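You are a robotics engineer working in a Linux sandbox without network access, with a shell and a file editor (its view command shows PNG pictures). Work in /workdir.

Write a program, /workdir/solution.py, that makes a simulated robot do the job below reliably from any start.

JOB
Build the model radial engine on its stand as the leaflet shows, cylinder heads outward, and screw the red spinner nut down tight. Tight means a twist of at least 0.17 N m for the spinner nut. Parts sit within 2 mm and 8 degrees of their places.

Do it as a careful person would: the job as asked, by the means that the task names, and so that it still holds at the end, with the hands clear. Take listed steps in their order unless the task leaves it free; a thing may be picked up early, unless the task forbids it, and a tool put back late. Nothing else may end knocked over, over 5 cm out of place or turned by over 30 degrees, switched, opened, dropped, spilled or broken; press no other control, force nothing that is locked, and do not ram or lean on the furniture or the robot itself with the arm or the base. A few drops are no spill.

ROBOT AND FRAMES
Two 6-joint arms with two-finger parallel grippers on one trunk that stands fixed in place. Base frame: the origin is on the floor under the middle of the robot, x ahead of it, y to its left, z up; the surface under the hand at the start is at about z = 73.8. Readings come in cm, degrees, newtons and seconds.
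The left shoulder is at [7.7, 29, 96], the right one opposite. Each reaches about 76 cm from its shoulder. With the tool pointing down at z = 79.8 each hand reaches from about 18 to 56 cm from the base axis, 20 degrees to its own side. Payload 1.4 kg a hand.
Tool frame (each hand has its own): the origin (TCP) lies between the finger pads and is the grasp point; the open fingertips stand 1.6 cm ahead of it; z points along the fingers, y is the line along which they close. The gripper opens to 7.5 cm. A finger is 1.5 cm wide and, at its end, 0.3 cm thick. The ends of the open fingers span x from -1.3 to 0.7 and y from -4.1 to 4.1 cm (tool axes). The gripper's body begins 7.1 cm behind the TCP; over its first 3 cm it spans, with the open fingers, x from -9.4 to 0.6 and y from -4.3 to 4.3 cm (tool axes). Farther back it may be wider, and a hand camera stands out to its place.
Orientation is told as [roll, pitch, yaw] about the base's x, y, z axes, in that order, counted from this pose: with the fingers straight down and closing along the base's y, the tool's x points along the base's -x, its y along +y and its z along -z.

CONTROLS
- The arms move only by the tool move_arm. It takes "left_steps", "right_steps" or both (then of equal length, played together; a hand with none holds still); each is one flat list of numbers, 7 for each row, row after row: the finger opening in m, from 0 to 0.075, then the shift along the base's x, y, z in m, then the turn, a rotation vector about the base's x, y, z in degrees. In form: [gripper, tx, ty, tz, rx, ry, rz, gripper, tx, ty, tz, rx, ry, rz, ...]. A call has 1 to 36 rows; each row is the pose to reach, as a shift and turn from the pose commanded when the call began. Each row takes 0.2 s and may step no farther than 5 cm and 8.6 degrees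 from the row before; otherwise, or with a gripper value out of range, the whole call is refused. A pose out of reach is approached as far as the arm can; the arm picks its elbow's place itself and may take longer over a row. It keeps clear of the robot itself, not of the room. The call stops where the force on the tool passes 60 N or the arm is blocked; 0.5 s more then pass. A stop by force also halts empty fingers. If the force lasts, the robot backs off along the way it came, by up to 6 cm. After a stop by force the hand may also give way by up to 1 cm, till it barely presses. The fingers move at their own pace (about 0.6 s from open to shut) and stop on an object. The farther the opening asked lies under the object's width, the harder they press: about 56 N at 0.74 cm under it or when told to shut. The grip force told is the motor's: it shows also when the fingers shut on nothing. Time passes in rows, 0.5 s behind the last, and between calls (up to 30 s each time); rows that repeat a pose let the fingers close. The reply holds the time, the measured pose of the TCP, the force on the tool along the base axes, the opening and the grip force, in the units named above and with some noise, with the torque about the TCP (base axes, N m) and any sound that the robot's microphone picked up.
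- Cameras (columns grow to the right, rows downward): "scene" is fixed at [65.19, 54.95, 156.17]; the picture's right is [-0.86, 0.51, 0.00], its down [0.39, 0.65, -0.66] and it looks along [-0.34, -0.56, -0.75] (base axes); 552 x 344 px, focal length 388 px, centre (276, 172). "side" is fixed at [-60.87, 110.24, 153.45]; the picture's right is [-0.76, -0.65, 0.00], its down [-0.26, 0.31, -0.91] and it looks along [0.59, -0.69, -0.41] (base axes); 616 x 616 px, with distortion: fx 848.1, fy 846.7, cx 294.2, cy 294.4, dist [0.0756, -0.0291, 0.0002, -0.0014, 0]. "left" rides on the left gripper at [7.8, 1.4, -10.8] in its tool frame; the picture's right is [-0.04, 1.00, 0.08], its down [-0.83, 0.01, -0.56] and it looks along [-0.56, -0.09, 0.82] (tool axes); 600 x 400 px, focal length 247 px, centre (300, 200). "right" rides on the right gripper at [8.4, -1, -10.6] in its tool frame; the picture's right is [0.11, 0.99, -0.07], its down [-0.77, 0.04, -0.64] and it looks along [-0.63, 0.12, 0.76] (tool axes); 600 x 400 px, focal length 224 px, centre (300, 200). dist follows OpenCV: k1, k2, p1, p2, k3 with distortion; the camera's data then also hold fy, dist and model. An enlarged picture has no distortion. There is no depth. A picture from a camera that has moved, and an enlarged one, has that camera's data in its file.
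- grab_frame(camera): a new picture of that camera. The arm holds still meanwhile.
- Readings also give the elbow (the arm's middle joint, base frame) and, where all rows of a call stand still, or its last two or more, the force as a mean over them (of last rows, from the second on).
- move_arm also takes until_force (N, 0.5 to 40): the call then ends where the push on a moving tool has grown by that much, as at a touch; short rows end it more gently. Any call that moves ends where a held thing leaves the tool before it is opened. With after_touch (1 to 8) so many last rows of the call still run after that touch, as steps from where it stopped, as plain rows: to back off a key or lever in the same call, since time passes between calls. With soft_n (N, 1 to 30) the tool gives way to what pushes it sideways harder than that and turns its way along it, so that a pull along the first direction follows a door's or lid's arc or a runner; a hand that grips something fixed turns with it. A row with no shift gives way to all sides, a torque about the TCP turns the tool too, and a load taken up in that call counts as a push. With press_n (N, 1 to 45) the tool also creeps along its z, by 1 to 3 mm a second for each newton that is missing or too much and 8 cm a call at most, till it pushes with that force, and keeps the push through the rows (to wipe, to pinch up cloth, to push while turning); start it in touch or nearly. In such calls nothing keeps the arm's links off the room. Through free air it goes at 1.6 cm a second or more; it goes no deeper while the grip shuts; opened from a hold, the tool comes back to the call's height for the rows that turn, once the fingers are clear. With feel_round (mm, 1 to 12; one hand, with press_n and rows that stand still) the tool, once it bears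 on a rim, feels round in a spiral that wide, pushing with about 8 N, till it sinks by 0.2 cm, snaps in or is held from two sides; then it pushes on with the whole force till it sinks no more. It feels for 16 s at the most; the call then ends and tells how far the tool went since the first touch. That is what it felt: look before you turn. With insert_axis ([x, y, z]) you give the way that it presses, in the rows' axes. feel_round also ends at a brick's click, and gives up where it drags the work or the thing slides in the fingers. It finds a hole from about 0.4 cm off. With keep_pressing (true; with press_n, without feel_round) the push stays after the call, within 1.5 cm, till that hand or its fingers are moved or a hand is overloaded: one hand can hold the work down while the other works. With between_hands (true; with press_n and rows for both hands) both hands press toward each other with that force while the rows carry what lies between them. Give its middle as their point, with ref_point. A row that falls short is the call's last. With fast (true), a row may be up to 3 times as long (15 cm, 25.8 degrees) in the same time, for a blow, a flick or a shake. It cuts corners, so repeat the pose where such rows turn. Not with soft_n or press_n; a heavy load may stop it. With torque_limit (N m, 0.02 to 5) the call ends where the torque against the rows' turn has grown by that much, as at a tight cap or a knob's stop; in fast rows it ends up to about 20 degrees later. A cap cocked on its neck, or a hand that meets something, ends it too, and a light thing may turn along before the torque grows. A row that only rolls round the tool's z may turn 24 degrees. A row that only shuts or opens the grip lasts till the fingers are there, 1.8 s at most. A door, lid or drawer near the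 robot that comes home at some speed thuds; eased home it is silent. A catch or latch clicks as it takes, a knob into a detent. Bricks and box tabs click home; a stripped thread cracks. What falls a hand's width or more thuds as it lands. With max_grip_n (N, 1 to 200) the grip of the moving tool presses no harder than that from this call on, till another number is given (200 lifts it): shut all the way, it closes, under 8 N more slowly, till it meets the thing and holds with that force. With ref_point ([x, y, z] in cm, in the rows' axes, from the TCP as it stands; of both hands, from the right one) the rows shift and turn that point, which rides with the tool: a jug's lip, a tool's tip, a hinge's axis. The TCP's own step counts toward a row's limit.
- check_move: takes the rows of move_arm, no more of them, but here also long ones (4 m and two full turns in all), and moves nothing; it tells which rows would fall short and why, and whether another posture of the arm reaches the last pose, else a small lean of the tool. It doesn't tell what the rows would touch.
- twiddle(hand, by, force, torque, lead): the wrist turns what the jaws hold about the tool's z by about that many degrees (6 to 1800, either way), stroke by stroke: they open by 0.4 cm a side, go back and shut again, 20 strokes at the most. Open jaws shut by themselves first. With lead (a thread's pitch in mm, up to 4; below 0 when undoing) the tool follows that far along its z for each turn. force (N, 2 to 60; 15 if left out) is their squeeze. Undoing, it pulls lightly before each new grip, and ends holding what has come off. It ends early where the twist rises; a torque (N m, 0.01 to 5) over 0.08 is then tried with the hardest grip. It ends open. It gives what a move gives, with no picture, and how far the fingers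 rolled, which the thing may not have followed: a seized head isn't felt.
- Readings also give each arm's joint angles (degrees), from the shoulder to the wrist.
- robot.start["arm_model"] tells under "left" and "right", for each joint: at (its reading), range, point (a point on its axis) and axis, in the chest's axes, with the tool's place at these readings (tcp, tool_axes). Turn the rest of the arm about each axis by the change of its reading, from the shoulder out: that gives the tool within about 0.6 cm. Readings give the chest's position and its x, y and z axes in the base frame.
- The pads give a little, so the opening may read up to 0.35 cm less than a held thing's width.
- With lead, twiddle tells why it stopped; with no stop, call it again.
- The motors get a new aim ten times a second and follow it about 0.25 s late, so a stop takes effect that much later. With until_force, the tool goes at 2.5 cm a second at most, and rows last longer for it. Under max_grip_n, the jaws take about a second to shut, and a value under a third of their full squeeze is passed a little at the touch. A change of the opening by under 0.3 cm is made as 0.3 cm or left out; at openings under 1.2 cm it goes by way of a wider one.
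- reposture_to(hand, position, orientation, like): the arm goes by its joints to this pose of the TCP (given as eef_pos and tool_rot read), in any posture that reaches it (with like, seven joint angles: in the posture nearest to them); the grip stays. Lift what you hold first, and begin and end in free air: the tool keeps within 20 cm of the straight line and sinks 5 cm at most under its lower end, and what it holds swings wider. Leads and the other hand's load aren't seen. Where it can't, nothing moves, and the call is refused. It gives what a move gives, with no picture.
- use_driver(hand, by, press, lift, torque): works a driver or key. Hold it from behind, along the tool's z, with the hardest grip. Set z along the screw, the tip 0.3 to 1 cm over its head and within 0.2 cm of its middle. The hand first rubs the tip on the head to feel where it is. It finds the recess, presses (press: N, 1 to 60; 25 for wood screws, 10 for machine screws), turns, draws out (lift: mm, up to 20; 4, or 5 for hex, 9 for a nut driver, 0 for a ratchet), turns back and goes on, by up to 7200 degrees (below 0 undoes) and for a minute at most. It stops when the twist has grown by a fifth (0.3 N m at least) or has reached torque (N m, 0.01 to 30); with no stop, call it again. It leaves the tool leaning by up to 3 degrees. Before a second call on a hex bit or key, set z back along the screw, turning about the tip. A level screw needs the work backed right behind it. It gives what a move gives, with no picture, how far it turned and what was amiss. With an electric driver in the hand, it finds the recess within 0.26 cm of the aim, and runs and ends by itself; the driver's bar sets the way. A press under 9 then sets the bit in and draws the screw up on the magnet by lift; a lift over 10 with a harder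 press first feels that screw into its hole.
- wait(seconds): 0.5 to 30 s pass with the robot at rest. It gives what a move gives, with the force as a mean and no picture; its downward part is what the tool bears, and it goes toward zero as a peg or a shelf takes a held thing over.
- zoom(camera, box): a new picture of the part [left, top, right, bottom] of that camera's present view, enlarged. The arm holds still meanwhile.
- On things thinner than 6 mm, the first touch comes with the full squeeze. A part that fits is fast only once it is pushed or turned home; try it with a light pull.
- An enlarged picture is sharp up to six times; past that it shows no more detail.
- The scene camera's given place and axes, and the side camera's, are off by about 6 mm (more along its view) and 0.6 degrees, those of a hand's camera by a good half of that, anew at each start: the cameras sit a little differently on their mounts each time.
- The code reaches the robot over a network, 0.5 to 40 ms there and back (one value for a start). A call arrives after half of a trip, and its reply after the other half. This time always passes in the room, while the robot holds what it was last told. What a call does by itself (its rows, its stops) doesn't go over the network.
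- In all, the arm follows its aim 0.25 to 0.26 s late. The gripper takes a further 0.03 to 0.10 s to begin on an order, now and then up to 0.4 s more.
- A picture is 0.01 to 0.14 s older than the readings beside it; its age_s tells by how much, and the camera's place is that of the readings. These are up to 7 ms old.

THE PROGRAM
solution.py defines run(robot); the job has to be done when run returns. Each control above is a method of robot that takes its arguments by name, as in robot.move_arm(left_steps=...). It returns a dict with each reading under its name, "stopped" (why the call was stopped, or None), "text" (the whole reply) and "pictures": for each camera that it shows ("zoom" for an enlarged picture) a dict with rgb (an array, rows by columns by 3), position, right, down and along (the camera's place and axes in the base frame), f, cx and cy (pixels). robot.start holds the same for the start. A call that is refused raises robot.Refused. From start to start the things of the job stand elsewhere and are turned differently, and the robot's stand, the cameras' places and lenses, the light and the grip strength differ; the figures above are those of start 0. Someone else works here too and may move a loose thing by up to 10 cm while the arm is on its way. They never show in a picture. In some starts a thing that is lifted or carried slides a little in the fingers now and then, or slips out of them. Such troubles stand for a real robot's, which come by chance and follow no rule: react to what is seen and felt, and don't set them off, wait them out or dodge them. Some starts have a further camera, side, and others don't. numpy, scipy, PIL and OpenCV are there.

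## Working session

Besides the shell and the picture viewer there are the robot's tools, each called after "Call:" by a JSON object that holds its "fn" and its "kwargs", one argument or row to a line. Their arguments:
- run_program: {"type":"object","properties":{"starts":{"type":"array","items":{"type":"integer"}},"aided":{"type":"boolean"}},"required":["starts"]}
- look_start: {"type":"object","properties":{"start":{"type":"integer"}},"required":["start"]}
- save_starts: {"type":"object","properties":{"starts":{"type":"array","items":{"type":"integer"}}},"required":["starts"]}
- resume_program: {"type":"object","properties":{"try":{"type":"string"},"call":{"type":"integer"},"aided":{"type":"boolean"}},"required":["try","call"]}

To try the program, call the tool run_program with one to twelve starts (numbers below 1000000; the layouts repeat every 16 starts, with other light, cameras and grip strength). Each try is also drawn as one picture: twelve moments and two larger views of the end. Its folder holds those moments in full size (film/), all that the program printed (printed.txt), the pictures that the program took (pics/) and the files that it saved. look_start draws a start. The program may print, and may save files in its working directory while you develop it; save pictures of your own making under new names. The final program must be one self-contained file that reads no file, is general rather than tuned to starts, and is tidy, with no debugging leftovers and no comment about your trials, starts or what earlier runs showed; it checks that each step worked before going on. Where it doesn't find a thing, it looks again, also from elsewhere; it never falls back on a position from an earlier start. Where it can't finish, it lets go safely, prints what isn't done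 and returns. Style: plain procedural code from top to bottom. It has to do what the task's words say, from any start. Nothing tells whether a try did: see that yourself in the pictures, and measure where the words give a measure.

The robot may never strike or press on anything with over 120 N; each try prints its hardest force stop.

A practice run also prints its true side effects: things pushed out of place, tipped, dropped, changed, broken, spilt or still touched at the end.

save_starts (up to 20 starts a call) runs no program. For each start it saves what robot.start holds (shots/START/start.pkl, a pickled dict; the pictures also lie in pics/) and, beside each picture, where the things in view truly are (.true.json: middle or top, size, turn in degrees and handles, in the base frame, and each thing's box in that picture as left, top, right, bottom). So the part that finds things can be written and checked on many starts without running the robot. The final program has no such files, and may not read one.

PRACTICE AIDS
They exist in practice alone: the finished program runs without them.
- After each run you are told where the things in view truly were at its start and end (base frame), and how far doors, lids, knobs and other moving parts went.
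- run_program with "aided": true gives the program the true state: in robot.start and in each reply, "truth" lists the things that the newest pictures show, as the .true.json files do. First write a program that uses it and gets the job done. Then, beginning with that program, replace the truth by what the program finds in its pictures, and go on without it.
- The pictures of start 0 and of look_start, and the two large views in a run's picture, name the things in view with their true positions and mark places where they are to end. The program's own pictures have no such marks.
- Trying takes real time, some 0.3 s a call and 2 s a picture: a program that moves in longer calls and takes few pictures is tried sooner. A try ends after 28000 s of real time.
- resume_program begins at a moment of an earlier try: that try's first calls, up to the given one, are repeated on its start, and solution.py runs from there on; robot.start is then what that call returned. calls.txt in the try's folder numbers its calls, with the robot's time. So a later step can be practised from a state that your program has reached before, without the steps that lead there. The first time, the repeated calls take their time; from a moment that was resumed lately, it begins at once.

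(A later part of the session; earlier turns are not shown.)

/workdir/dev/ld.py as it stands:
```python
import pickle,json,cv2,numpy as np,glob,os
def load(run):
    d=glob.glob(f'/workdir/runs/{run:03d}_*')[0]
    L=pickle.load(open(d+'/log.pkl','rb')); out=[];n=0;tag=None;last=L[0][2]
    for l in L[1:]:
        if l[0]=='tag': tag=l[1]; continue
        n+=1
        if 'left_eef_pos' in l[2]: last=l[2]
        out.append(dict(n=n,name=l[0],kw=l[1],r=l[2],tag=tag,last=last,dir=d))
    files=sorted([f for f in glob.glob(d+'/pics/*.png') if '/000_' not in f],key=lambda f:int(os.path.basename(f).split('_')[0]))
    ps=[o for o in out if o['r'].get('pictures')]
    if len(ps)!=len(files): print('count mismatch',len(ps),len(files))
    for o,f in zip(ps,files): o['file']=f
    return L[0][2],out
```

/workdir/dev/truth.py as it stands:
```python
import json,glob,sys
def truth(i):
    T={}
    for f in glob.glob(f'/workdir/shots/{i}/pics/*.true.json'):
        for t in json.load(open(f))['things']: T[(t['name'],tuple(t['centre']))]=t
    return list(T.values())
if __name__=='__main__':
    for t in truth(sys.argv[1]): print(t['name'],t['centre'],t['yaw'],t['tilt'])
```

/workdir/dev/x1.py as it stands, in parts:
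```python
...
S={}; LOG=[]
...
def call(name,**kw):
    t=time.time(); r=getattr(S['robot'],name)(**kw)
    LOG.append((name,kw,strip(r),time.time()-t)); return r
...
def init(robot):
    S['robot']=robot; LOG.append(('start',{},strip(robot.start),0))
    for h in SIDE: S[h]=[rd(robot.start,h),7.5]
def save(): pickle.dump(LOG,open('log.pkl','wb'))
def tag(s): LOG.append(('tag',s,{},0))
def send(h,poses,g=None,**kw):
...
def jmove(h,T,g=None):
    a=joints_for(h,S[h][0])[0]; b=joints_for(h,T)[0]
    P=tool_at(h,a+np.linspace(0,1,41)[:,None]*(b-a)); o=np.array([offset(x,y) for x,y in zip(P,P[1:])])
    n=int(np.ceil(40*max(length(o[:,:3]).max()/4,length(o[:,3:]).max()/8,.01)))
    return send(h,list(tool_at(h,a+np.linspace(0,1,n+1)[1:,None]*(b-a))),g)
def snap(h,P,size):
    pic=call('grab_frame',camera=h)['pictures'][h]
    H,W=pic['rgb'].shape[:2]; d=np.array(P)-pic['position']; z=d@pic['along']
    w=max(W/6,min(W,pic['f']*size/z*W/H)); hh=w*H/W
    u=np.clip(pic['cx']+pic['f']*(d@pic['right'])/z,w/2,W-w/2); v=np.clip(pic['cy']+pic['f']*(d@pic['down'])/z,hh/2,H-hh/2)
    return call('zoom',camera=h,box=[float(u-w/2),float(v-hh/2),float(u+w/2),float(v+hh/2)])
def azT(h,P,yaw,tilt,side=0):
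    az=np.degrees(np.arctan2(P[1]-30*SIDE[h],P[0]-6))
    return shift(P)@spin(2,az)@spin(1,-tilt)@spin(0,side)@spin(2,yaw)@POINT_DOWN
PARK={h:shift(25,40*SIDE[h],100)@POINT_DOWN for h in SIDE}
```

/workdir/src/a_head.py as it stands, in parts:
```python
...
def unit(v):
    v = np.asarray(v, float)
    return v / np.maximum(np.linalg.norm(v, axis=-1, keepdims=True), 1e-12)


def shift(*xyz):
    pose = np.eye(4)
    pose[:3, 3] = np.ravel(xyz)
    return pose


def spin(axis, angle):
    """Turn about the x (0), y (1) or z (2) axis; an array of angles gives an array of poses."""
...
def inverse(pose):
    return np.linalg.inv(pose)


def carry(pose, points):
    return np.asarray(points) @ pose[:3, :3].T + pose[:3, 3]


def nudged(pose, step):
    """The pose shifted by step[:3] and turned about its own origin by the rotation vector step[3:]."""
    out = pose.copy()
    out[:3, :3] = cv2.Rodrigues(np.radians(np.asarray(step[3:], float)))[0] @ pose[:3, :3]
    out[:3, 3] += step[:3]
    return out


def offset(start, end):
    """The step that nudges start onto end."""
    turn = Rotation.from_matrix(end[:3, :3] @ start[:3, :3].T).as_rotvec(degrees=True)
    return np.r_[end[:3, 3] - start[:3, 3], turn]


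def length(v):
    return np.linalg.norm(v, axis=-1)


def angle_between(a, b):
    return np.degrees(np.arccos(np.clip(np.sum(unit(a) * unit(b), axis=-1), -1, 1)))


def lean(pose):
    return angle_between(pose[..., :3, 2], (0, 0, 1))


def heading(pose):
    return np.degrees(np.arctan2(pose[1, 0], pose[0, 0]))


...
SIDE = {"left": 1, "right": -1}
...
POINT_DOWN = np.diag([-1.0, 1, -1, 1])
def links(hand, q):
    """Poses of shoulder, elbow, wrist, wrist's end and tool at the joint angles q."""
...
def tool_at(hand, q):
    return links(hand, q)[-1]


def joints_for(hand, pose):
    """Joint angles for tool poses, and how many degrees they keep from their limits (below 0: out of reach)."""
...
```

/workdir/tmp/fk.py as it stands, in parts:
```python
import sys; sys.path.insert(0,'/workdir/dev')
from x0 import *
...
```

View /workdir/tmp/m.png

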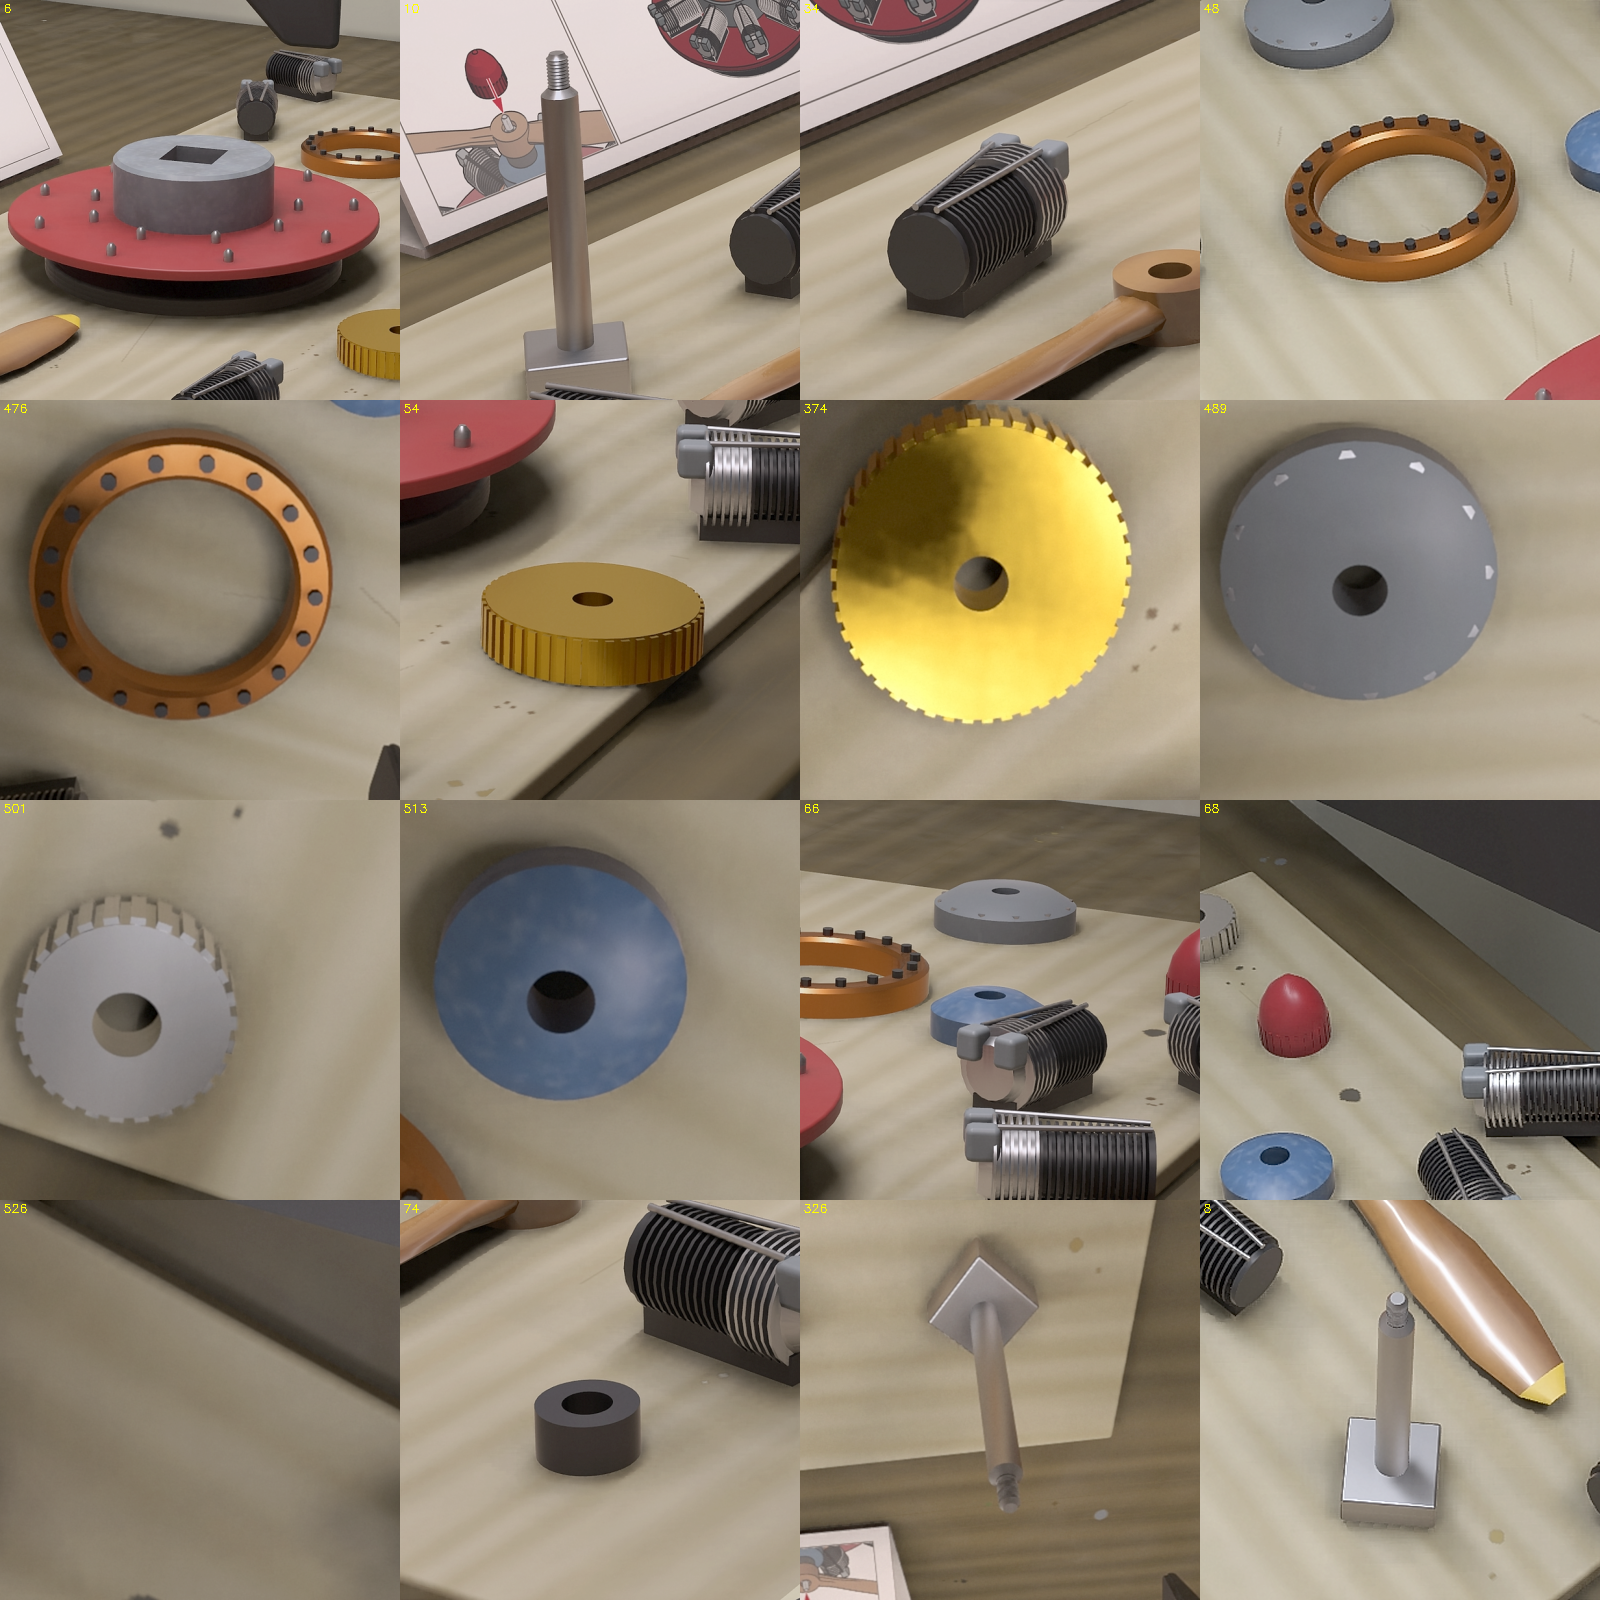

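```bash
cd /workdir; cat > src/b_shape.py <<'E'


# ---------------------------------------------------------------- shapes: edges to look for, solids that hide and block

def solid(points):
    """The convex hull of the points."""
    points = np.reshape(points, (-1, 3))
    hull = ConvexHull(points)
    middle = (points.min(0) + points.max(0)) / 2
    planes = hull.equations[np.unique(hull.equations.round(3), axis=0, return_index=True)[1]]
    return Record(planes=planes, corners=points[hull.vertices], middle=middle, radius=length(points - middle).max())


def loft(rings, filled=True, drawn=True):
    """A surface through rings of points. Its edge samples hold place, direction, both face normals and length."""
    rings = np.asarray(rings, float)
    ahead = np.roll(rings, -1, 1)
    faces = unit(np.cross(ahead[1:] - rings[:-1], rings[1:] - ahead[:-1]))
    edges = np.vstack([np.dstack([rings[:-1], rings[1:], faces, np.roll(faces, 1, 1)]).reshape(-1, 12),
                       np.dstack([rings[1:-1], ahead[1:-1], faces[:-1], faces[1:]]).reshape(-1, 12)])
    span = edges[:, 3:6] - edges[:, :3]
    counts = np.ceil(length(span) / 0.0913).astype(int) * drawn
    index = np.repeat(np.arange(len(edges)), counts)
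    along = (np.arange(len(index)) - (np.cumsum(counts) - counts)[index] + 0.5) / counts[index]
    samples = np.c_[edges[index, :3] + along[:, None] * span[index], unit(span[index]), edges[index, 6:],
                    length(span[index]) / counts[index]]
    return Record(edges=samples, solids=[solid(rings)] if filled else [])


def lathe(profile, pose=np.eye(4), sides=48, **options):
    """A turned surface; the profile lists (radius, height), from below outward and up."""
    angle = np.arange(sides) * 2 * np.pi / sides
    return loft([carry(pose, np.c_[r * np.cos(angle), r * np.sin(angle), np.full(sides, z)]) for r, z in profile],
                **options)


def slab(sections, pose=np.eye(4), **options):
    """A body of rectangular sections (x0, x1, y0, y1, z), from below upward."""
    rings = [[(x0, y0, z), (x1, y0, z), (x1, y1, z), (x0, y1, z)] for x0, x1, y0, y1, z in sections]
    rings = [[np.mean(rings[0], 0)] * 4] + rings + [[np.mean(rings[-1], 0)] * 4]
    return loft(carry(pose, rings), **options)


def box(x0, x1, y0, y1, z0, z1, pose=np.eye(4), **options):
    return slab([(x0, x1, y0, y1, z0), (x0, x1, y0, y1, z1)], pose, **options)


def rod(start, end, radius, **options):
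    span = np.subtract(end, start)
    pose = shift(start) @ spin(2, np.degrees(np.arctan2(span[1], span[0]))) @ spin(1, angle_between(span, (0, 0, 1)))
    return lathe([(0, 0), (radius, 0), (radius, length(span)), (0, length(span))], pose, 16, **options)


def joined(*pieces):
    edges = np.vstack([piece.edges for piece in pieces])
    solids = [one for piece in pieces for one in piece.solids]
    corners = np.vstack([one.corners for one in solids])
    return Record(edges=edges, sharp=angle_between(edges[:, 6:9], edges[:, 9:12]) > 33, solids=solids,
                  middles=np.array([one.middle for one in solids]), radii=np.array([one.radius for one in solids]),
                  hull=solid(corners))


def hidden(points, eye, bodies):
    """Which points the bodies, given as (shape, pose), hide from the eye."""
    covered = np.zeros(len(points), bool)
    for shape, pose in bodies:
        back = inverse(pose)
        origin = carry(back, eye)
        rays = carry(back, points) - origin
        far = length(rays)
        middles = shape.middles - origin
        nearest = np.clip(middles @ rays.T / far, 0, far)
        passing = (middles ** 2).sum(1)[:, None] - nearest * (2 * middles @ rays.T / far - nearest)
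        close = passing < shape.radii[:, None] ** 2
        for k in np.flatnonzero(close.any(1)):
            which = np.flatnonzero(close[k] & ~covered)
            planes = shape.solids[k].planes
            slope = rays[which] @ planes[:, :3].T + 1e-12
            crossing = -(planes[:, :3] @ origin + planes[:, 3] + 0.012) / slope
            entry = np.where(slope < 0, crossing, 0).max(1, initial=0)
            covered[which] = entry < np.where(slope > 0, crossing, 1).min(1, initial=1)
    return covered
E
cat > src/d_vision.py <<'E'


# ---------------------------------------------------------------- fitting shapes to pictures

def as_view(picture):
    """A picture with its camera's pose."""
    pose = shift(picture["position"])
    axes = np.c_[picture["right"], picture["down"], picture["along"]]
    pose[:3, :3] = Rotation.from_matrix(axes).as_matrix()
    return Record(rgb=np.asarray(picture["rgb"], np.uint8), pose=pose, f=picture["f"], smoothed={},
                  centre=np.array([picture["cx"], picture["cy"]]) - 0.5)


def project(view, points):
    local = (points - view.pose[:3, 3]) @ view.pose[:3, :3]
    return view.centre + view.f * local[..., :2] / np.maximum(local[..., 2:], 0.1)


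def sight(view, pixels):
    flat = (np.asarray(pixels, float) - view.centre) / view.f
    return unit(flat @ view.pose[:3, :2].T + view.pose[:3, 2])


def in_frame(view, pixels, border=2):
    return np.all((pixels > border) & (pixels < np.array(view.rgb.shape[1::-1]) - 1 - border), axis=-1)


def smoothed(view, blur):
    """The picture blurred, with its dark tones spread and its colours stressed."""
    if blur not in view.smoothed:
        tones = np.sqrt(cv2.GaussianBlur(view.rgb.astype(np.float32), (0, 0), blur) + 8) * 20
        mix = np.array([[0.33, 0.34, 0.33], [0.7, -0.7, 0], [0.4, 0.4, -0.8]], np.float32)
        view.smoothed[blur] = cv2.transform(tones, mix)
    return view.smoothed[blur]


def sample(image, pixels):
    pixels = np.asarray(pixels, np.float32)
    return cv2.remap(image, pixels, None, cv2.INTER_LINEAR, borderMode=cv2.BORDER_REPLICATE)


def outline(view, shape, pose, others=(), spacing=3.0):
    """Evenly spread points on the edges that should show: index in the shape, place, direction and weight."""
    edges = shape.edges
    toward = carry(inverse(pose), view.pose[:3, 3]) - edges[:, :3]
    first = np.einsum("ij,ij->i", toward, edges[:, 6:9]) > 0
    second = np.einsum("ij,ij->i", toward, edges[:, 9:12]) > 0
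    index = np.flatnonzero((first != second) | (shape.sharp & first))
    toward = toward[index]
    extent = view.f * edges[index, 12] * length(np.cross(edges[index, 3:6], toward)) / length(toward) ** 2
    weights = np.diff(np.floor(np.cumsum(extent) / spacing), prepend=0)
    index, weights = index[weights > 0], weights[weights > 0]
    points = carry(pose, edges[index, :3])
    keep = in_frame(view, project(view, points))
    keep[keep] = ~hidden(points[keep], view.pose[:3, 3], [(shape, pose), *others])
    return index[keep], points[keep], edges[index[keep], 3:6] @ pose[:3, :3].T, weights[keep]


def across(view, points, directions):
    """Pixels of edge points and the edges' normals in the picture."""
    pixels = project(view, points)
    along = unit(project(view, points + 0.01 * directions) - pixels)
    return pixels, along[:, ::-1] * (1, -1)


def edge_peaks(view, pixels, normals, blur, reach):
    """Along each normal: the offsets of the picture's edges that run the same way, and their strengths (0 to 1)."""
    stride = max(0.5, blur / 1.5)
    steps = np.arange(-np.ceil(reach / stride) - 2, np.ceil(reach / stride) + 3) * stride
    line = pixels[:, None] + steps[:, None] * normals[:, None]
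    beside = normals[:, None, ::-1] * (1.0, -1.0) * max(1.0, blur)
    one, two = sample(smoothed(view, blur), line + beside), sample(smoothed(view, blur), line - beside)
    slope = length((one + two)[:, 2:] - (one + two)[:, :-2]) / (4 * stride)
    sideways = length(one - two)[:, 2:-2] / (2 * max(1.0, blur))
    before, here, after = slope[:, :-2], slope[:, 1:-1], slope[:, 2:]
    contrast = here * np.hypot(blur, 0.8) * 2.5
    strength = ((here > before) & (here >= after)) * contrast ** 2 / (contrast ** 2 + 12.0 ** 2)
    strength *= here ** 2 / (here ** 2 + 4 * sideways ** 2 + 1e-9)
    fraction = np.clip((after - before) / np.maximum(2 * (2 * here - before - after), 1e-6), -0.5, 0.5)
    return steps[2:-2] + stride * fraction, strength


def pixel_rates(view, points, pixels, normals):
    """How far each edge point moves along its normal in the picture for a shift along x, y and z."""
    depth = (points - view.pose[:3, 3]) @ view.pose[:3, 2]
    local = np.c_[normals * view.f, -np.sum(normals * (pixels - view.centre), 1)] / depth[:, None]
    return local @ view.pose[:3, :3].T


def stiffness(shifts, turns, axes=np.eye(3)):
    """Weights of a belief about a pose, from its spreads along and about the given axes."""
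    frame = np.kron(np.eye(2), axes[:3, :3])
    return frame @ np.diag(1 / np.r_[np.ones(3) * shifts, np.ones(3) * turns] ** 2) @ frame.T


def fit(views, shape, pose, belief, others=(), slack=0.25, expected=None):
    """Moves a shape from a pose that is off by about slack until its edges lie on those in the views."""
    expected = pose if expected is None else expected
    result = Record(pose=pose, support=0.0, seen=0.0, weights=belief)
    scales = [view.f / length(pose[:3, 3] - view.pose[:3, 3]) for view in views]
    rounds = max(1, int(np.ceil(np.log(slack * max(scales) / 0.7) / np.log(1.6)))) + 2
    for stage in range(rounds):
        sets = []
        for view, scale in zip(views, scales):
            spread = max(0.7, slack * scale / 1.6 ** stage)
            blur = 0.7 if spread < 2.5 else 1.5 if spread < 6 else 3.0
            _, points, directions, weights = outline(view, shape, pose, others, 3.0 if spread < 2.5 else 6.0)
            if len(points) > 5:
                pixels, normals = across(view, points, directions)
                rates = pixel_rates(view, points, pixels, normals)
                rates = np.c_[rates, np.radians(np.cross(points - pose[:3, 3], rates))]
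                sets.append((rates, weights, spread, *edge_peaks(view, pixels, normals, blur, 3 * spread + 1)))
        if not sets:
            return Record(pose=pose, support=0.0, seen=0.0, weights=belief)
        step = np.zeros(6)
        for _ in range(5):
            matrix, pull, found, seen = belief.copy(), belief @ offset(pose, expected), 0.0, 0.0
            for rates, weights, spread, places, strength in sets:
                miss = places - (rates @ step)[:, None]
                votes = strength * np.exp(-0.5 * (miss / spread) ** 2)
                total = votes.sum(1) + 1e-9
                trust = weights * total / (total + 0.3) / (4 * spread ** 2)
                matrix += rates.T @ (rates * trust[:, None])
                pull += rates.T @ (trust * (votes * places).sum(1) / total)
                found += weights @ np.sqrt((strength * np.exp(-0.5 * (miss / 1.2) ** 2)).max(1))
                seen += weights.sum()
            step = np.linalg.solve(matrix, pull)
        pose = nudged(pose, step)
        result = Record(pose=pose, support=found / seen, seen=seen, weights=matrix)
    return result
E
cat > dev/base.py <<'E'
import glob,sys,os
sys.path.insert(0,'/workdir/dev')
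for _f in sorted(glob.glob('/workdir/src/[a-y]_*.py')): exec(compile(open(_f).read(),_f,'exec'))
from ld import load
from truth import truth
import json,pickle,time
np.set_printoptions(precision=3,suppress=True,linewidth=170)
def getview(f):
    if isinstance(f,tuple): f=glob.glob(f'/workdir/runs/{f[0]:03d}_*/pics/{f[1]:03d}_*.png')[0]
    d=json.load(open(f[:-3]+'json')); d['rgb']=cv2.imread(f)[:,:,::-1]
    v=as_view(d); v.name=os.path.basename(f)[:-4]; return v
def draw(view,bodies,others=(),k=1,crop=None):
    im=(255*(view.rgb[:,:,::-1]/255.)**.75).astype('uint8'); im=cv2.resize(im,None,fx=k,fy=k,interpolation=cv2.INTER_CUBIC)
    allp=[]
    for i,(shape,pose) in enumerate(bodies):
        _,P,D,W=outline(view,shape,pose,list(others)+[b for j,b in enumerate(bodies) if j!=i],4/k)
        px=((project(view,P)+.5)*k-.5).round().astype(int); allp.append(px)
        im[px[:,1],px[:,0]]=[(0,255,0),(255,255,0),(255,0,255),(0,255,255)][i%4]
    if crop and len(allp[0]):
        lo,hi=allp[0].min(0),allp[0].max(0); c=(lo+hi)/2
        im=cv2.getRectSubPix(im,crop,(int(c[0])+.5,int(c[1])+.5))
    cv2.putText(im,getattr(view,'name',''),(3,12),0,0.4,(0,255,255),1)
    return im
def mont(ims,cols,out='/workdir/tmp/m.png'):
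    H=max(i.shape[0] for i in ims); W=max(i.shape[1] for i in ims)
    ims=[cv2.copyMakeBorder(i,0,H-i.shape[0],0,W-i.shape[1],0) for i in ims]
    while len(ims)%cols: ims.append(ims[0]*0)
    cv2.imwrite(out,np.vstack([np.hstack(ims[i:i+cols]) for i in range(0,len(ims),cols)]))
def fitparams(build,par,free,obs,spreads=(6,4,3,2,1.5,1,1,.8,.8),sig=.1):
    """obs: list of Record(views,pose,belief,expected,others)"""
    par=dict(par); par0=dict(par)
    for spread in spreads:
        sh=build(**par); D=[]
        for k in free:
            for e in (1e-5,-1e-5):
                E=build(**{**par,k:par[k]+e}).edges
                if len(E)==len(sh.edges): break
            D.append((E[:,:3]-sh.edges[:,:3])/e)
        D=np.array(D); nf=len(free); N=nf+6*len(obs); sets=[]
        for i,o in enumerate(obs):
            for v in o.views:
                idx,P,dirs,w=outline(v,sh,o.pose,o.others)
                if len(P)<5: continue
                px,nr=across(v,P,dirs); r=pixel_rates(v,P,px,nr)
                J=np.c_[np.einsum('kij,ij->ik',D[:,idx]@o.pose[:3,:3].T,r),r,np.radians(np.cross(P-o.pose[:3,3],r))]
                sets.append((np.r_[0:nf,nf+6*i:nf+6*i+6],J,w,*edge_peaks(v,px,nr,.7 if spread<2.5 else 1.5,3*spread+1)))
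        x=np.zeros(N)
        for it in range(8):
            A=np.zeros((N,N)); b=np.zeros(N); A[:nf,:nf]=np.eye(nf)/sig**2; b[:nf]=[(par0[k]-par[k])/sig**2 for k in free]
            for i,o in enumerate(obs):
                s=slice(nf+6*i,nf+6*i+6); A[s,s]+=o.belief; b[s]+=o.belief@offset(o.pose,o.expected)
            for ix,J,w,pl,st in sets:
                vo=st*np.exp(-.5*((pl-(J@x[ix])[:,None])/spread)**2); t=vo.sum(1)+1e-9; tr=w*t/(t+.3)/(4*spread**2)
                A[np.ix_(ix,ix)]+=J.T@(J*tr[:,None]); b[ix]+=J.T@(tr*(vo*pl).sum(1)/t)
            x=np.linalg.solve(A,b)
        for j,k in enumerate(free): par[k]+=x[j]
        for i,o in enumerate(obs): o.pose=nudged(o.pose,x[nf+6*i:nf+6*i+6])
    sd=np.sqrt(np.diag(np.linalg.inv(A)))
    print(','.join(f'{k}={par[k]:.3f}' for k in par)); print('sd',' '.join(f'{k}:{s:.3f}' for k,s in zip(free,sd) if s>.01))
    return par
E
cat >> src/d_vision.py <<'E'


def edge_map(view, middle, half, cell):
    """A small view aimed at a point, cell cm a pixel, with the strength and doubled direction of its edges."""
    toward = middle - view.pose[:3, 3]
    right = unit(np.cross(view.pose[:3, 1], toward))
    pose = view.pose.copy()
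    pose[:3, :3] = np.c_[right, np.cross(unit(toward), right), unit(toward)]
    size = 2 * int(half / cell) + 1
    small = Record(pose=pose, f=length(toward) / cell, centre=np.full(2, size // 2), rgb=np.empty((size, size, 0)))
    grid = np.dstack(np.meshgrid(np.arange(size), np.arange(size)))
    pixels = project(view, pose[:3, 3] + sight(small, grid))
    blur = max(0.7, round(1.4 * length(pixels[size // 2, size // 2] - pixels[size // 2, size // 2 + 1])) / 2)
    image = sample(smoothed(view, blur), pixels)
    dx, dy = cv2.Sobel(image, -1, 1, 0, scale=0.3), cv2.Sobel(image, -1, 0, 1, scale=0.3)
    power = (dx ** 2 + dy ** 2).sum(2)
    small.valid = ndimage.binary_erosion(in_frame(view, pixels))
    small.strength = power / (power + 12.0 ** 2) * small.valid
    small.direction = np.arctan2(2 * (dx * dy).sum(2), (dx ** 2 - dy ** 2).sum(2))
    return small


def search(view, shape, poses, reach, others=(), cell=0.08):
    """Slides the shape, in each of the poses, across the view; returns (score, pose) pairs, the best first."""
    middle = np.mean([carry(pose, shape.hull.middle) for pose in poses], 0)
    small = edge_map(view, middle, 1.1 * shape.hull.radius + reach + 0.3, cell)
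    span = int(reach / cell)
    layers = []
    for k in range(12):
        layer = (small.strength * np.exp(4 * (np.cos(small.direction - k * np.pi / 6) - 1))).astype(np.float32)
        layer = cv2.GaussianBlur(layer, (0, 0), 0.8) - 0.7 * cv2.GaussianBlur(layer, (0, 0), 5)
        layers.append(np.pad(layer, span))
    windows = np.lib.stride_tricks.sliding_window_view(np.array(layers), (2 * span + 1,) * 2, axis=(1, 2))
    results = []
    for pose in poses:
        _, points, directions, weights = outline(small, shape, pose, others, 2.5)
        pixels, normals = across(small, points, directions)
        column, row = pixels.round().astype(int).T
        layer = np.round(np.arctan2(normals[:, 1], normals[:, 0]) * 12 / np.pi).astype(int) % 12
        scores = np.tensordot(weights.astype(np.float32), windows[layer, row, column], 1) / (weights.sum() + 10)
        down, right = np.subtract(np.unravel_index(scores.argmax(), scores.shape), span)
        results.append((scores.max(), shift(small.pose[:3, :2] @ (right, down) * cell) @ pose))
    return sorted(results, key=lambda result: -result[0])
E
cat > tmp/st.py <<'E'
exec(open('/workdir/dev/base.py').read())
def build(R,zp,th,ch,rc,cc,H,sq,sd,r1,r2,pr,ph,a0,rb,zb,sqa):
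    pins=[lathe([(0,0),(pr,0),(pr,ph-.3),(pr*.85,ph-.16),(pr*.55,ph-.05),(0,ph)],spin(2,a0+40*k)@shift(r,0,zp),16) for k in range(9) for r in(r1,r2)]
    return joined(lathe([(0,zp-th),(R,zp-th),(R,zp-ch),(R-ch,zp),(0,zp)],sides=96),lathe([(0,zp),(rc,zp),(rc,H-cc),(rc-cc,H),(0,H)],sides=72),
      lathe([(2.5,H),(sq*2**.5,H),(sq*2**.5,H-sd),(0,H-sd)],spin(2,45+sqa),4,filled=False),lathe([(0,0),(rb,0),(rb,zb),(0,zb)]),*pins)
par=dict(R=9.7,zp=3.2,th=.55,ch=.08,rc=4.1,cc=.2,H=6,sq=1.46,sd=1.4,r1=5.2,r2=8.2,pr=.21,ph=.6,a0=0,rb=7.8,zb=.8,sqa=0)
if __name__=='__main__':
  sh=build(**par); ims=[]
  for n in (4,6,81,88):
    v=getview((6,n)); T=shift(42.1,-8.2,74.6)@spin(2,-93)
    t=time.time(); s,T=search(v,sh,[T],3,cell=.2)[0]; t1=time.time()
    r=fit([v],sh,T,stiffness(2,1 if n<10 else 5),slack=.4); print(s,r.support,r.seen,r.pose[:3,3],lean(r.pose),heading(r.pose),t1-t,time.time()-t1)
    ims.append(draw(v,[(sh,r.pose)],k=1.4,crop=(840,520)))
  mont(ims,2)
E
python3 tmp/st.py
```

```text
0.44315415582183115 0.631352181343684 1629.0 [41.783 -8.479 74.161] 0.1327341433122008 -92.94100824304466 0.015336036682128906 0.09382772445678711
0.331832963001879 0.5246102730802724 1915.0 [41.97  -6.542 74.573] 0.45944812376362143 -93.13412738180374 0.01457357406616211 0.09459877014160156
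0.3418704429742817 0.5829001417178675 1319.0 [42.228 -7.71  74.597] 1.9145734424342844 -85.15128220054159 0.011780977249145508 0.05335569381713867
0.38389124912498274 0.6015145081091591 1226.0 [41.891 -7.646 74.524] 1.6074060093727112 -88.29704733719423 0.011850833892822266 0.05170488357543945
```

View /workdir/tmp/m.png

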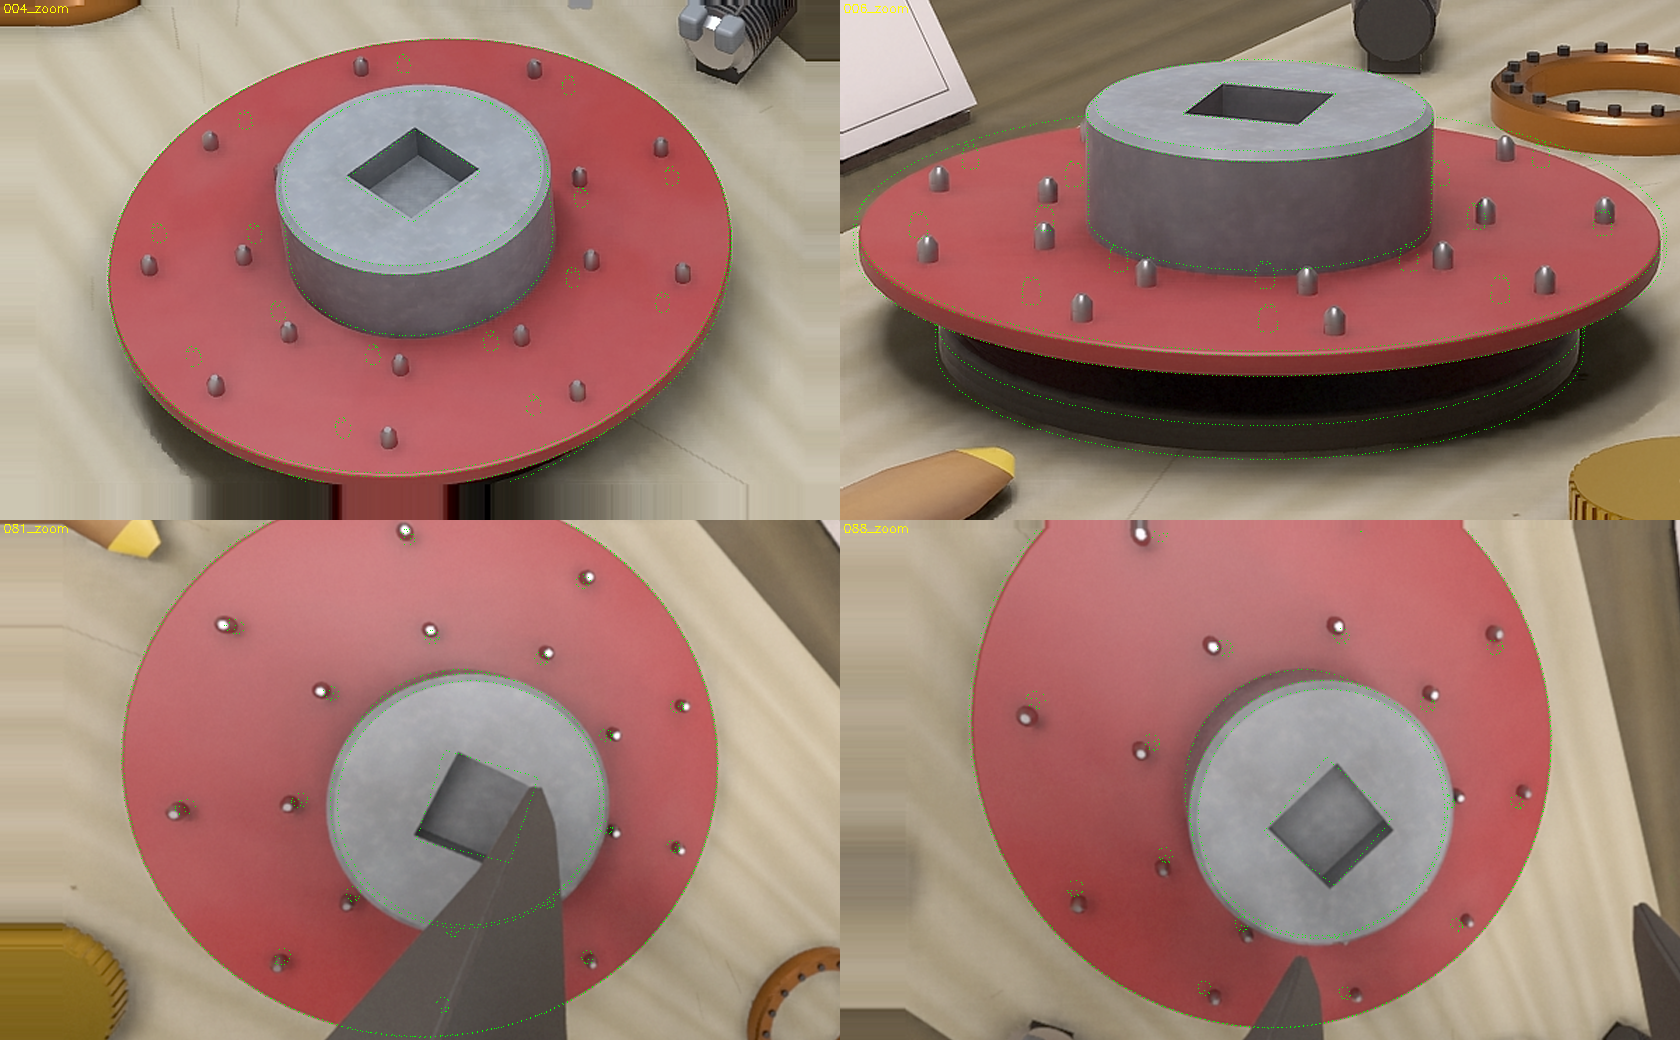

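```bash
cd /workdir; cat > tmp/st2.py <<'E'
import sys; sys.path.insert(0,'/workdir/tmp')
from st import *
s0,L=load(6); par['a0']=10
Z=[o for o in L if o['name']=='zoom' and o['tag']['name']=='engine stand']
T0=shift(42.1,-8.2,74.6)@spin(2,-93)
for rep in range(2):
  sh=build(**par); obs=[]
  for o in Z:
    v=getview(o['file']); cam=o['kw']['camera']; B=stiffness(2,1 if cam[0]=='s' else 5)
    c=search(v,sh,[T0@spin(2,a) for a in range(-8,9,4)],3,cell=.2)
    r=max((fit([v],sh,T,B,slack=.4) for s,T in c[:3]),key=lambda r:r.support)
    obs.append(Record(views=[v],pose=r.pose,belief=B,expected=T0,others=(),o=o,cam=cam))
  par=fitparams(build,par,[k for k in par if k not in('R','H','sqa')],obs,spreads=(3,2,1.5,1,.8,.8))
sh=build(**par); out=[]
for o in obs:
    v=o.views[0]; r=fit([v],sh,o.pose,o.belief,slack=.05)
    if o.cam in SIDE:
        q=np.delete(o.o['last'][o.cam+'_joint angles'],2); G=tool_at(o.cam,q)
        Gt=T0@inverse(r.pose)@G; e=offset(G,Gt); out.append((o.cam,q,G,Gt,r.support,v.pose,o.o['n']))
        if len(out)%2: print(o.cam[0],q.round(),e.round(2),(joints_for(o.cam,Gt)[0]-q).round(1),round(r.support,2))
pickle.dump(out,open('tmp/kin.pkl','wb'))
E
python3 tmp/st2.py
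```

```text
R=9.700,zp=3.161,th=0.491,ch=0.009,rc=4.223,cc=-0.005,H=6.000,sq=1.443,sd=1.400,r1=5.516,r2=8.431,pr=0.231,ph=0.664,a0=10.010,rb=7.741,zb=0.948,sqa=0.000
sd sd:0.100 a0:0.074 rb:0.011
R=9.700,zp=3.161,th=0.490,ch=0.009,rc=4.223,cc=-0.005,H=6.000,sq=1.443,sd=1.400,r1=5.517,r2=8.430,pr=0.230,ph=0.663,a0=10.014,rb=7.737,zb=0.948,sqa=0.000
sd sd:0.100 a0:0.074 rb:0.011
l [ 54.  50.  61.  44. 106. -88.] [-0.28 -0.18  0.15 -0.67 -1.06  1.95] [ 0.7 -0.1  0.3 -0.7  1.5  2.3] 0.81
l [ 53.  47.  62.  51.  96. -69.] [-0.08 -0.31  0.17 -0.65 -1.38  2.23] [ 0.7 -0.1  0.4 -1.3  1.7  2.5] 0.89
l [ 53.  37.  75.  52. 105. -68.] [-0.14 -0.27  0.26 -0.82 -1.83  2.06] [ 0.8 -0.3  0.6 -1.3  1.8  2.6] 0.87
l [ 37.  37.  85.  25. 104.  72.] [-0.12 -0.01  0.25  0.22 -2.01  2.37] [ 1.  -1.2  2.  -1.7  3.   2.1] 0.94
l [ 46.  28.  83.  47.  76. -94.] [-0.09 -0.17  0.16  0.45 -0.91  2.37] [ 1.  -0.3  0.2 -0.9  2.1  2.8] 0.91
l [40. 52. 47. 70. 99. 63.] [-0.02 -0.18  0.09  0.65 -2.47  1.72] [ 1.  -1.8  3.2 -2.4  2.6  2.3] 0.91
l [ 48.  49.  50.  68. 104.  62.] [ 0.14 -0.11  0.04  0.26 -2.52  2.3 ] [ 0.8 -1.2  2.3 -1.9  2.7  2.6] 0.89
l [ 36.  53.  42.  55.  77. -18.] [ 0.03 -0.29  0.2   0.11 -1.31  2.43] [ 0.7 -1.5  2.6 -2.6  2.3  2.4] 0.89
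l [ 41.  45.  64.  45. 105.  42.] [ 0.01  0.05  0.25  0.02 -2.43  1.85] [ 0.7 -1.8  3.1 -2.7  2.6  1.6] 0.91
l [40. 33. 78. 41. 76. -6.] [-0.03 -0.34  0.09  0.3  -1.36  2.34] [ 1.  -0.8  1.2 -1.8  2.6  2.4] 0.88
l [ 46.  41.  76.  32.  81. -61.] [-0.26 -0.33  0.14  0.09 -0.91  2.09] [ 1.  -0.3  0.5 -1.1  2.3  2.3] 0.88
r [21. 26. 82. 50. 91. 92.] [ 0.22 -0.52  0.44  2.7   1.45 -1.42] [-1.7  0.2 -0.8  1.1 -2.9  0.9] 0.93
r [24. 26. 83. 39. 83. -6.] [-0.21 -0.42  0.3   2.59  1.85 -1.52] [-1.4 -0.5  0.1  0.8 -2.6  1.7] 0.92
r [27. 25. 81. 50. 88.  5.] [-0.25 -0.07  0.31  2.27  1.51 -1.3 ] [-1.  -0.4 -0.1  0.7 -2.4  1.4] 0.9
r [22. 29. 95. 25. 72. 59.] [ 0.02 -0.37  0.54  2.21  1.91 -0.93] [-1.2 -0.1 -0.4  1.1 -2.5  1.2] 0.91
r [ 40.  28.  85.  51. 101. -40.] [-0.5  -0.21 -0.2   2.    1.67 -1.88] [-0.7 -0.7  0.9  0.1 -2.2  1.8] 0.91
r [22. 26. 93. 30. 94. 24.] [-0.1  -0.21  0.3   2.82  0.96 -1.63] [-1.2 -0.7  0.4  0.2 -2.3  1.9] 0.93
r [ 36.  38.  76.  45. 106. -30.] [-0.21 -0.41 -0.32  2.38  1.86 -1.89] [-1.2 -0.3  0.4  0.4 -2.6  1.7] 0.9
r [ 19.  18. 110.  22.  89.  70.] [ 0.14 -0.46  0.41  2.73  1.22 -1.27] [-1.7 -0.2 -0.3  0.8 -2.8  1.1] 0.91
r [ 33.  15. 114.  21.  84. -59.] [-0.45 -0.43 -0.06  2.    2.25 -1.4 ] [-1.2 -0.7  0.5  0.8 -2.4  1.6] 0.87
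r [20. 31. 75. 55. 97. 38.] [ 0.01 -0.08  0.33  2.91  0.71 -1.46] [-1.2 -0.4  0.   0.2 -2.7  1.2] 0.92
r [ 34.  22.  95.  35.  83. -58.] [-0.38 -0.47  0.02  2.11  2.35 -1.59] [-1.3 -0.6  0.4  0.8 -2.5  1.7] 0.89
```

```bash
cd /workdir; cat > tmp/kin.py <<'E'
exec(open('/workdir/dev/base.py').read())
from scipy.optimize import least_squares
D=[d for d in pickle.load(open('tmp/kin.pkl','rb')) if d[4]>.8]
s0,L=load(6)
def rd(r,h):
    T=shift(r[h+'_eef_pos']); T[:3,:3]=Rotation.from_euler('xyz',r[h+'_tool_rot'],degrees=True).as_matrix(); return T@POINT_DOWN
lag=[]
for d in D:
    r=L[d[6]-1]['last']; lag.append(joints_for(d[0],r['aim'])[0]-d[1])
T0=shift(42.1,-8.2,74.6)@spin(2,-93)
def res(x,mode):
    out=[]
    for d,lg in zip(D,lag):
        h,q,G,Gt,_,C,_=d; y=x[5+24*(h=='right'):][:24]
        Ct=inverse(T0)@Gt@inverse(G)@C; Ct[:3,3]*=1+x[4]/100; Ct=nudged(T0,np.r_[x[:3],0,0,x[3]])@Ct
        Ls=links(h,q); m=np.array([length((Ls[3][:3,3]-Ls[0][:3,3])[:2]),length((Ls[3][:3,3]-Ls[1][:3,3])[:2]),(Ls[3][:3,3]-Ls[2][:3,3])[:2]@unit(Ls[2][:2,3]-Ls[0][:2,3])*3])/30
        dq=y[:6]+(mode>0)*np.r_[0,y[12:15]*m,0,0]+(mode>1)*y[18:24]*np.tanh(lg/.1)
        Cp=tool_at(h,q+dq)@inverse(G)@C@nudged(np.eye(4),y[6:12])
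        K=inverse(C)@G
        out.append(offset(Cp@K,Ct@K)*[1,1,1,.3,.3,.3])
    return np.r_[np.ravel(out),x*.003,x[:3]*.5]
for mode in range(3):
    r=least_squares(res,np.zeros(53),args=(mode,)); e=r.fun[:6*len(D)].reshape(-1,6)/[1,1,1,.3,.3,.3]
    print(mode,e.std(0),r.x[:5]); print(r.x[5:].reshape(2,-1).round(2))
# friction
for h in SIDE:
    M=[o for o in L if o['name']=='move_arm' and h+'_steps' in o['kw']][:(23 if h=='left' else 64)]
    lg=np.array([joints_for(h,o['r']['aim'])[0]-np.delete(o['r'][h+'_joint angles'],2) for o in M])
    dq=np.diff([np.delete(o['r'][h+'_joint angles'],2) for o in M],axis=0); lg=lg[1:]
    for j in range(6):
        print(h,j,[ (round(lg[s][m,j].mean(),2).item(),round(lg[s][m,j].std(),2).item()) for s in (slice(0,22),slice(23,None)) for m in (dq[s][:,j]>.25,dq[s][:,j]<-.25) if m.any()])
E
python3 tmp/kin.py
```

```text
0 [0.075 0.092 0.078 0.159 0.151 0.247] [ 0.129 -0.089 -0.076 -0.705 -0.15 ]
[[  0.87  -0.39   0.75  -1.22   2.06  -1.81  -0.62  -0.01   0.24  -0.58   2.12  -2.76  -0.     0.     0.    -0.     0.    -0.     0.    -0.    -0.    -0.    -0.
    0.  ]
 [ -1.57  -0.18   0.47  -0.01  -2.31  17.49  -3.29   0.19   0.05  -0.4    8.52 -13.03   0.     0.     0.     0.     0.     0.     0.     0.     0.     0.     0.
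    0.  ]]
1 [0.075 0.091 0.074 0.16  0.143 0.247] [ 0.102 -0.008  0.    -0.616  0.011]
[[  0.83  -1.44   2.25  -1.31   2.08  -4.31  -1.15   0.07   0.32  -0.6    3.62  -4.81   0.51  -1.42   0.66  -0.    -0.     0.    -0.    -0.     0.    -0.    -0.
   -0.  ]
 [ -1.47  -0.33   1.62   0.05  -2.31  16.86  -3.15   0.15   0.05  -0.38   8.15 -12.49   0.08  -1.56   0.95   0.     0.     0.     0.     0.     0.     0.     0.
    0.  ]]
2 [0.046 0.047 0.066 0.112 0.134 0.118] [ 0.17  -0.061  0.057 -0.665 -0.31 ]
[[ 0.81 -0.76  1.09 -1.1   2.07 -2.04 -0.64  0.06  0.21 -0.56  2.26 -2.94  0.32 -0.63  0.08 -0.    0.    0.   -0.16  0.   -0.02 -0.08 -0.13 -0.15]
 [-1.56 -0.33  1.06  0.11 -2.33  0.09  0.55  0.23 -0.04  0.05 -0.88  1.58  0.15 -0.99  0.6   0.    0.    0.   -0.16 -0.06 -0.04 -0.05 -0.07 -0.11]]
left 0 [(0.16, 0.06), (-0.18, 0.09)]
left 1 [(0.8, 0.25), (-1.12, 0.32)]
left 2 [(0.56, 0.28), (-0.51, 0.4)]
left 3 [(0.43, 0.25), (-0.64, 0.12)]
left 4 [(0.59, 0.11), (-0.54, 0.21)]
left 5 [(0.41, 0.15), (-0.38, 0.1)]
right 0 [(0.19, 0.11), (-0.19, 0.05), (0.28, 0.08), (-0.2, 0.08)]
right 1 [(0.76, 0.17), (-0.99, 0.16), (0.69, 0.23), (-1.09, 0.2)]
right 2 [(0.55, 0.23), (-0.62, 0.17), (0.62, 0.19), (-0.43, 0.32)]
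right 3 [(0.6, 0.17), (-0.77, 0.18), (0.44, 0.2), (-0.74, 0.18)]
right 4 [(0.39, 0.16), (-0.35, 0.13), (0.42, 0.13), (-0.35, 0.16)]
right 5 [(0.46, 0.11), (-0.33, 0.11), (0.38, 0.11), (-0.21, 0.1)]
```

```bash
cd /workdir; cat src/a_head.py dev/x1.py > solution.py; cat >> solution.py <<'E'
def run(robot):
    init(robot)
    try:
        rng=np.random.default_rng(0)
        for h in PARK: jmove(h,PARK[h])
        h='right'
        G=azT(h,[42,-8,88],10,10); q0=joints_for(h,G)[0]
        jmove(h,G)
        B=np.array([.2,.9,.55,.6,.45,.4])
        tag('ramp')
        for k in list(range(0,25))+list(range(25,-25,-1))+list(range(-25,1)):
            send(h,[tool_at(h,q0+.1*k)])
        for name,amps in (('d1',[(-1)**i*a for i,a in enumerate(np.linspace(2.2,.8,12))]),('d2',np.repeat([(-1)**i*a for i,a in enumerate(np.linspace(1.6,.7,10))],2)),('d3',[(-1)**i*a for i,a in enumerate(np.linspace(1.6,.8,24))])):
            tag(name)
            for i in range(10):
                q=q0+rng.normal(size=6)*1
                send(h,[tool_at(h,q+B*a) for a in [0]+list(amps)+[0]])
        tag('wait')
        send(h,[tool_at(h,q0+3)])
        for i in range(4): call('wait',seconds=.5)
        tag('body')
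        jmove(h,shift(35,-30,90)@POINT_DOWN)
        for y,z,yaw,tilt in product((-8,-30,-48),(78,86,94),(0,-60,90),(0,-20)):
            A=shift(35,y,z)@spin(1,-tilt)@spin(2,yaw)@POINT_DOWN
            rows=[]
            for x in np.arange(0,24,1.):
                o=offset(S[h][0],shift(-x,0,0)@A); rows+=[.075,*(o[:3]/100),*o[3:]]
            r=call('check_move',right_steps=[float(x) for x in rows]); LOG[-1][2]['A']=(y,z,yaw,tilt)
        # push an outer pin
        C=shift(42.1,-8.2,74.6)@spin(2,-93)
        def at(a,z): return shift(carry(C@spin(2,a),[8.43,0,z]))@POINT_DOWN
        jmove(h,at(-90,10),0); line(h,at(-90,4.0),step=1); snap('side',at(-90,4)[:3,3],10)
        for a in range(-85,-45,5):
            r=line(h,at(a,4.0)); print(np.round(r['right_eef_pos']-at(a,4.)[:3,3],1),r['right_wrist_force'])
        line(h,at(-80,4.0)); line(h,at(-80,10))
    finally: save()
E
```

```text
(no output)
```

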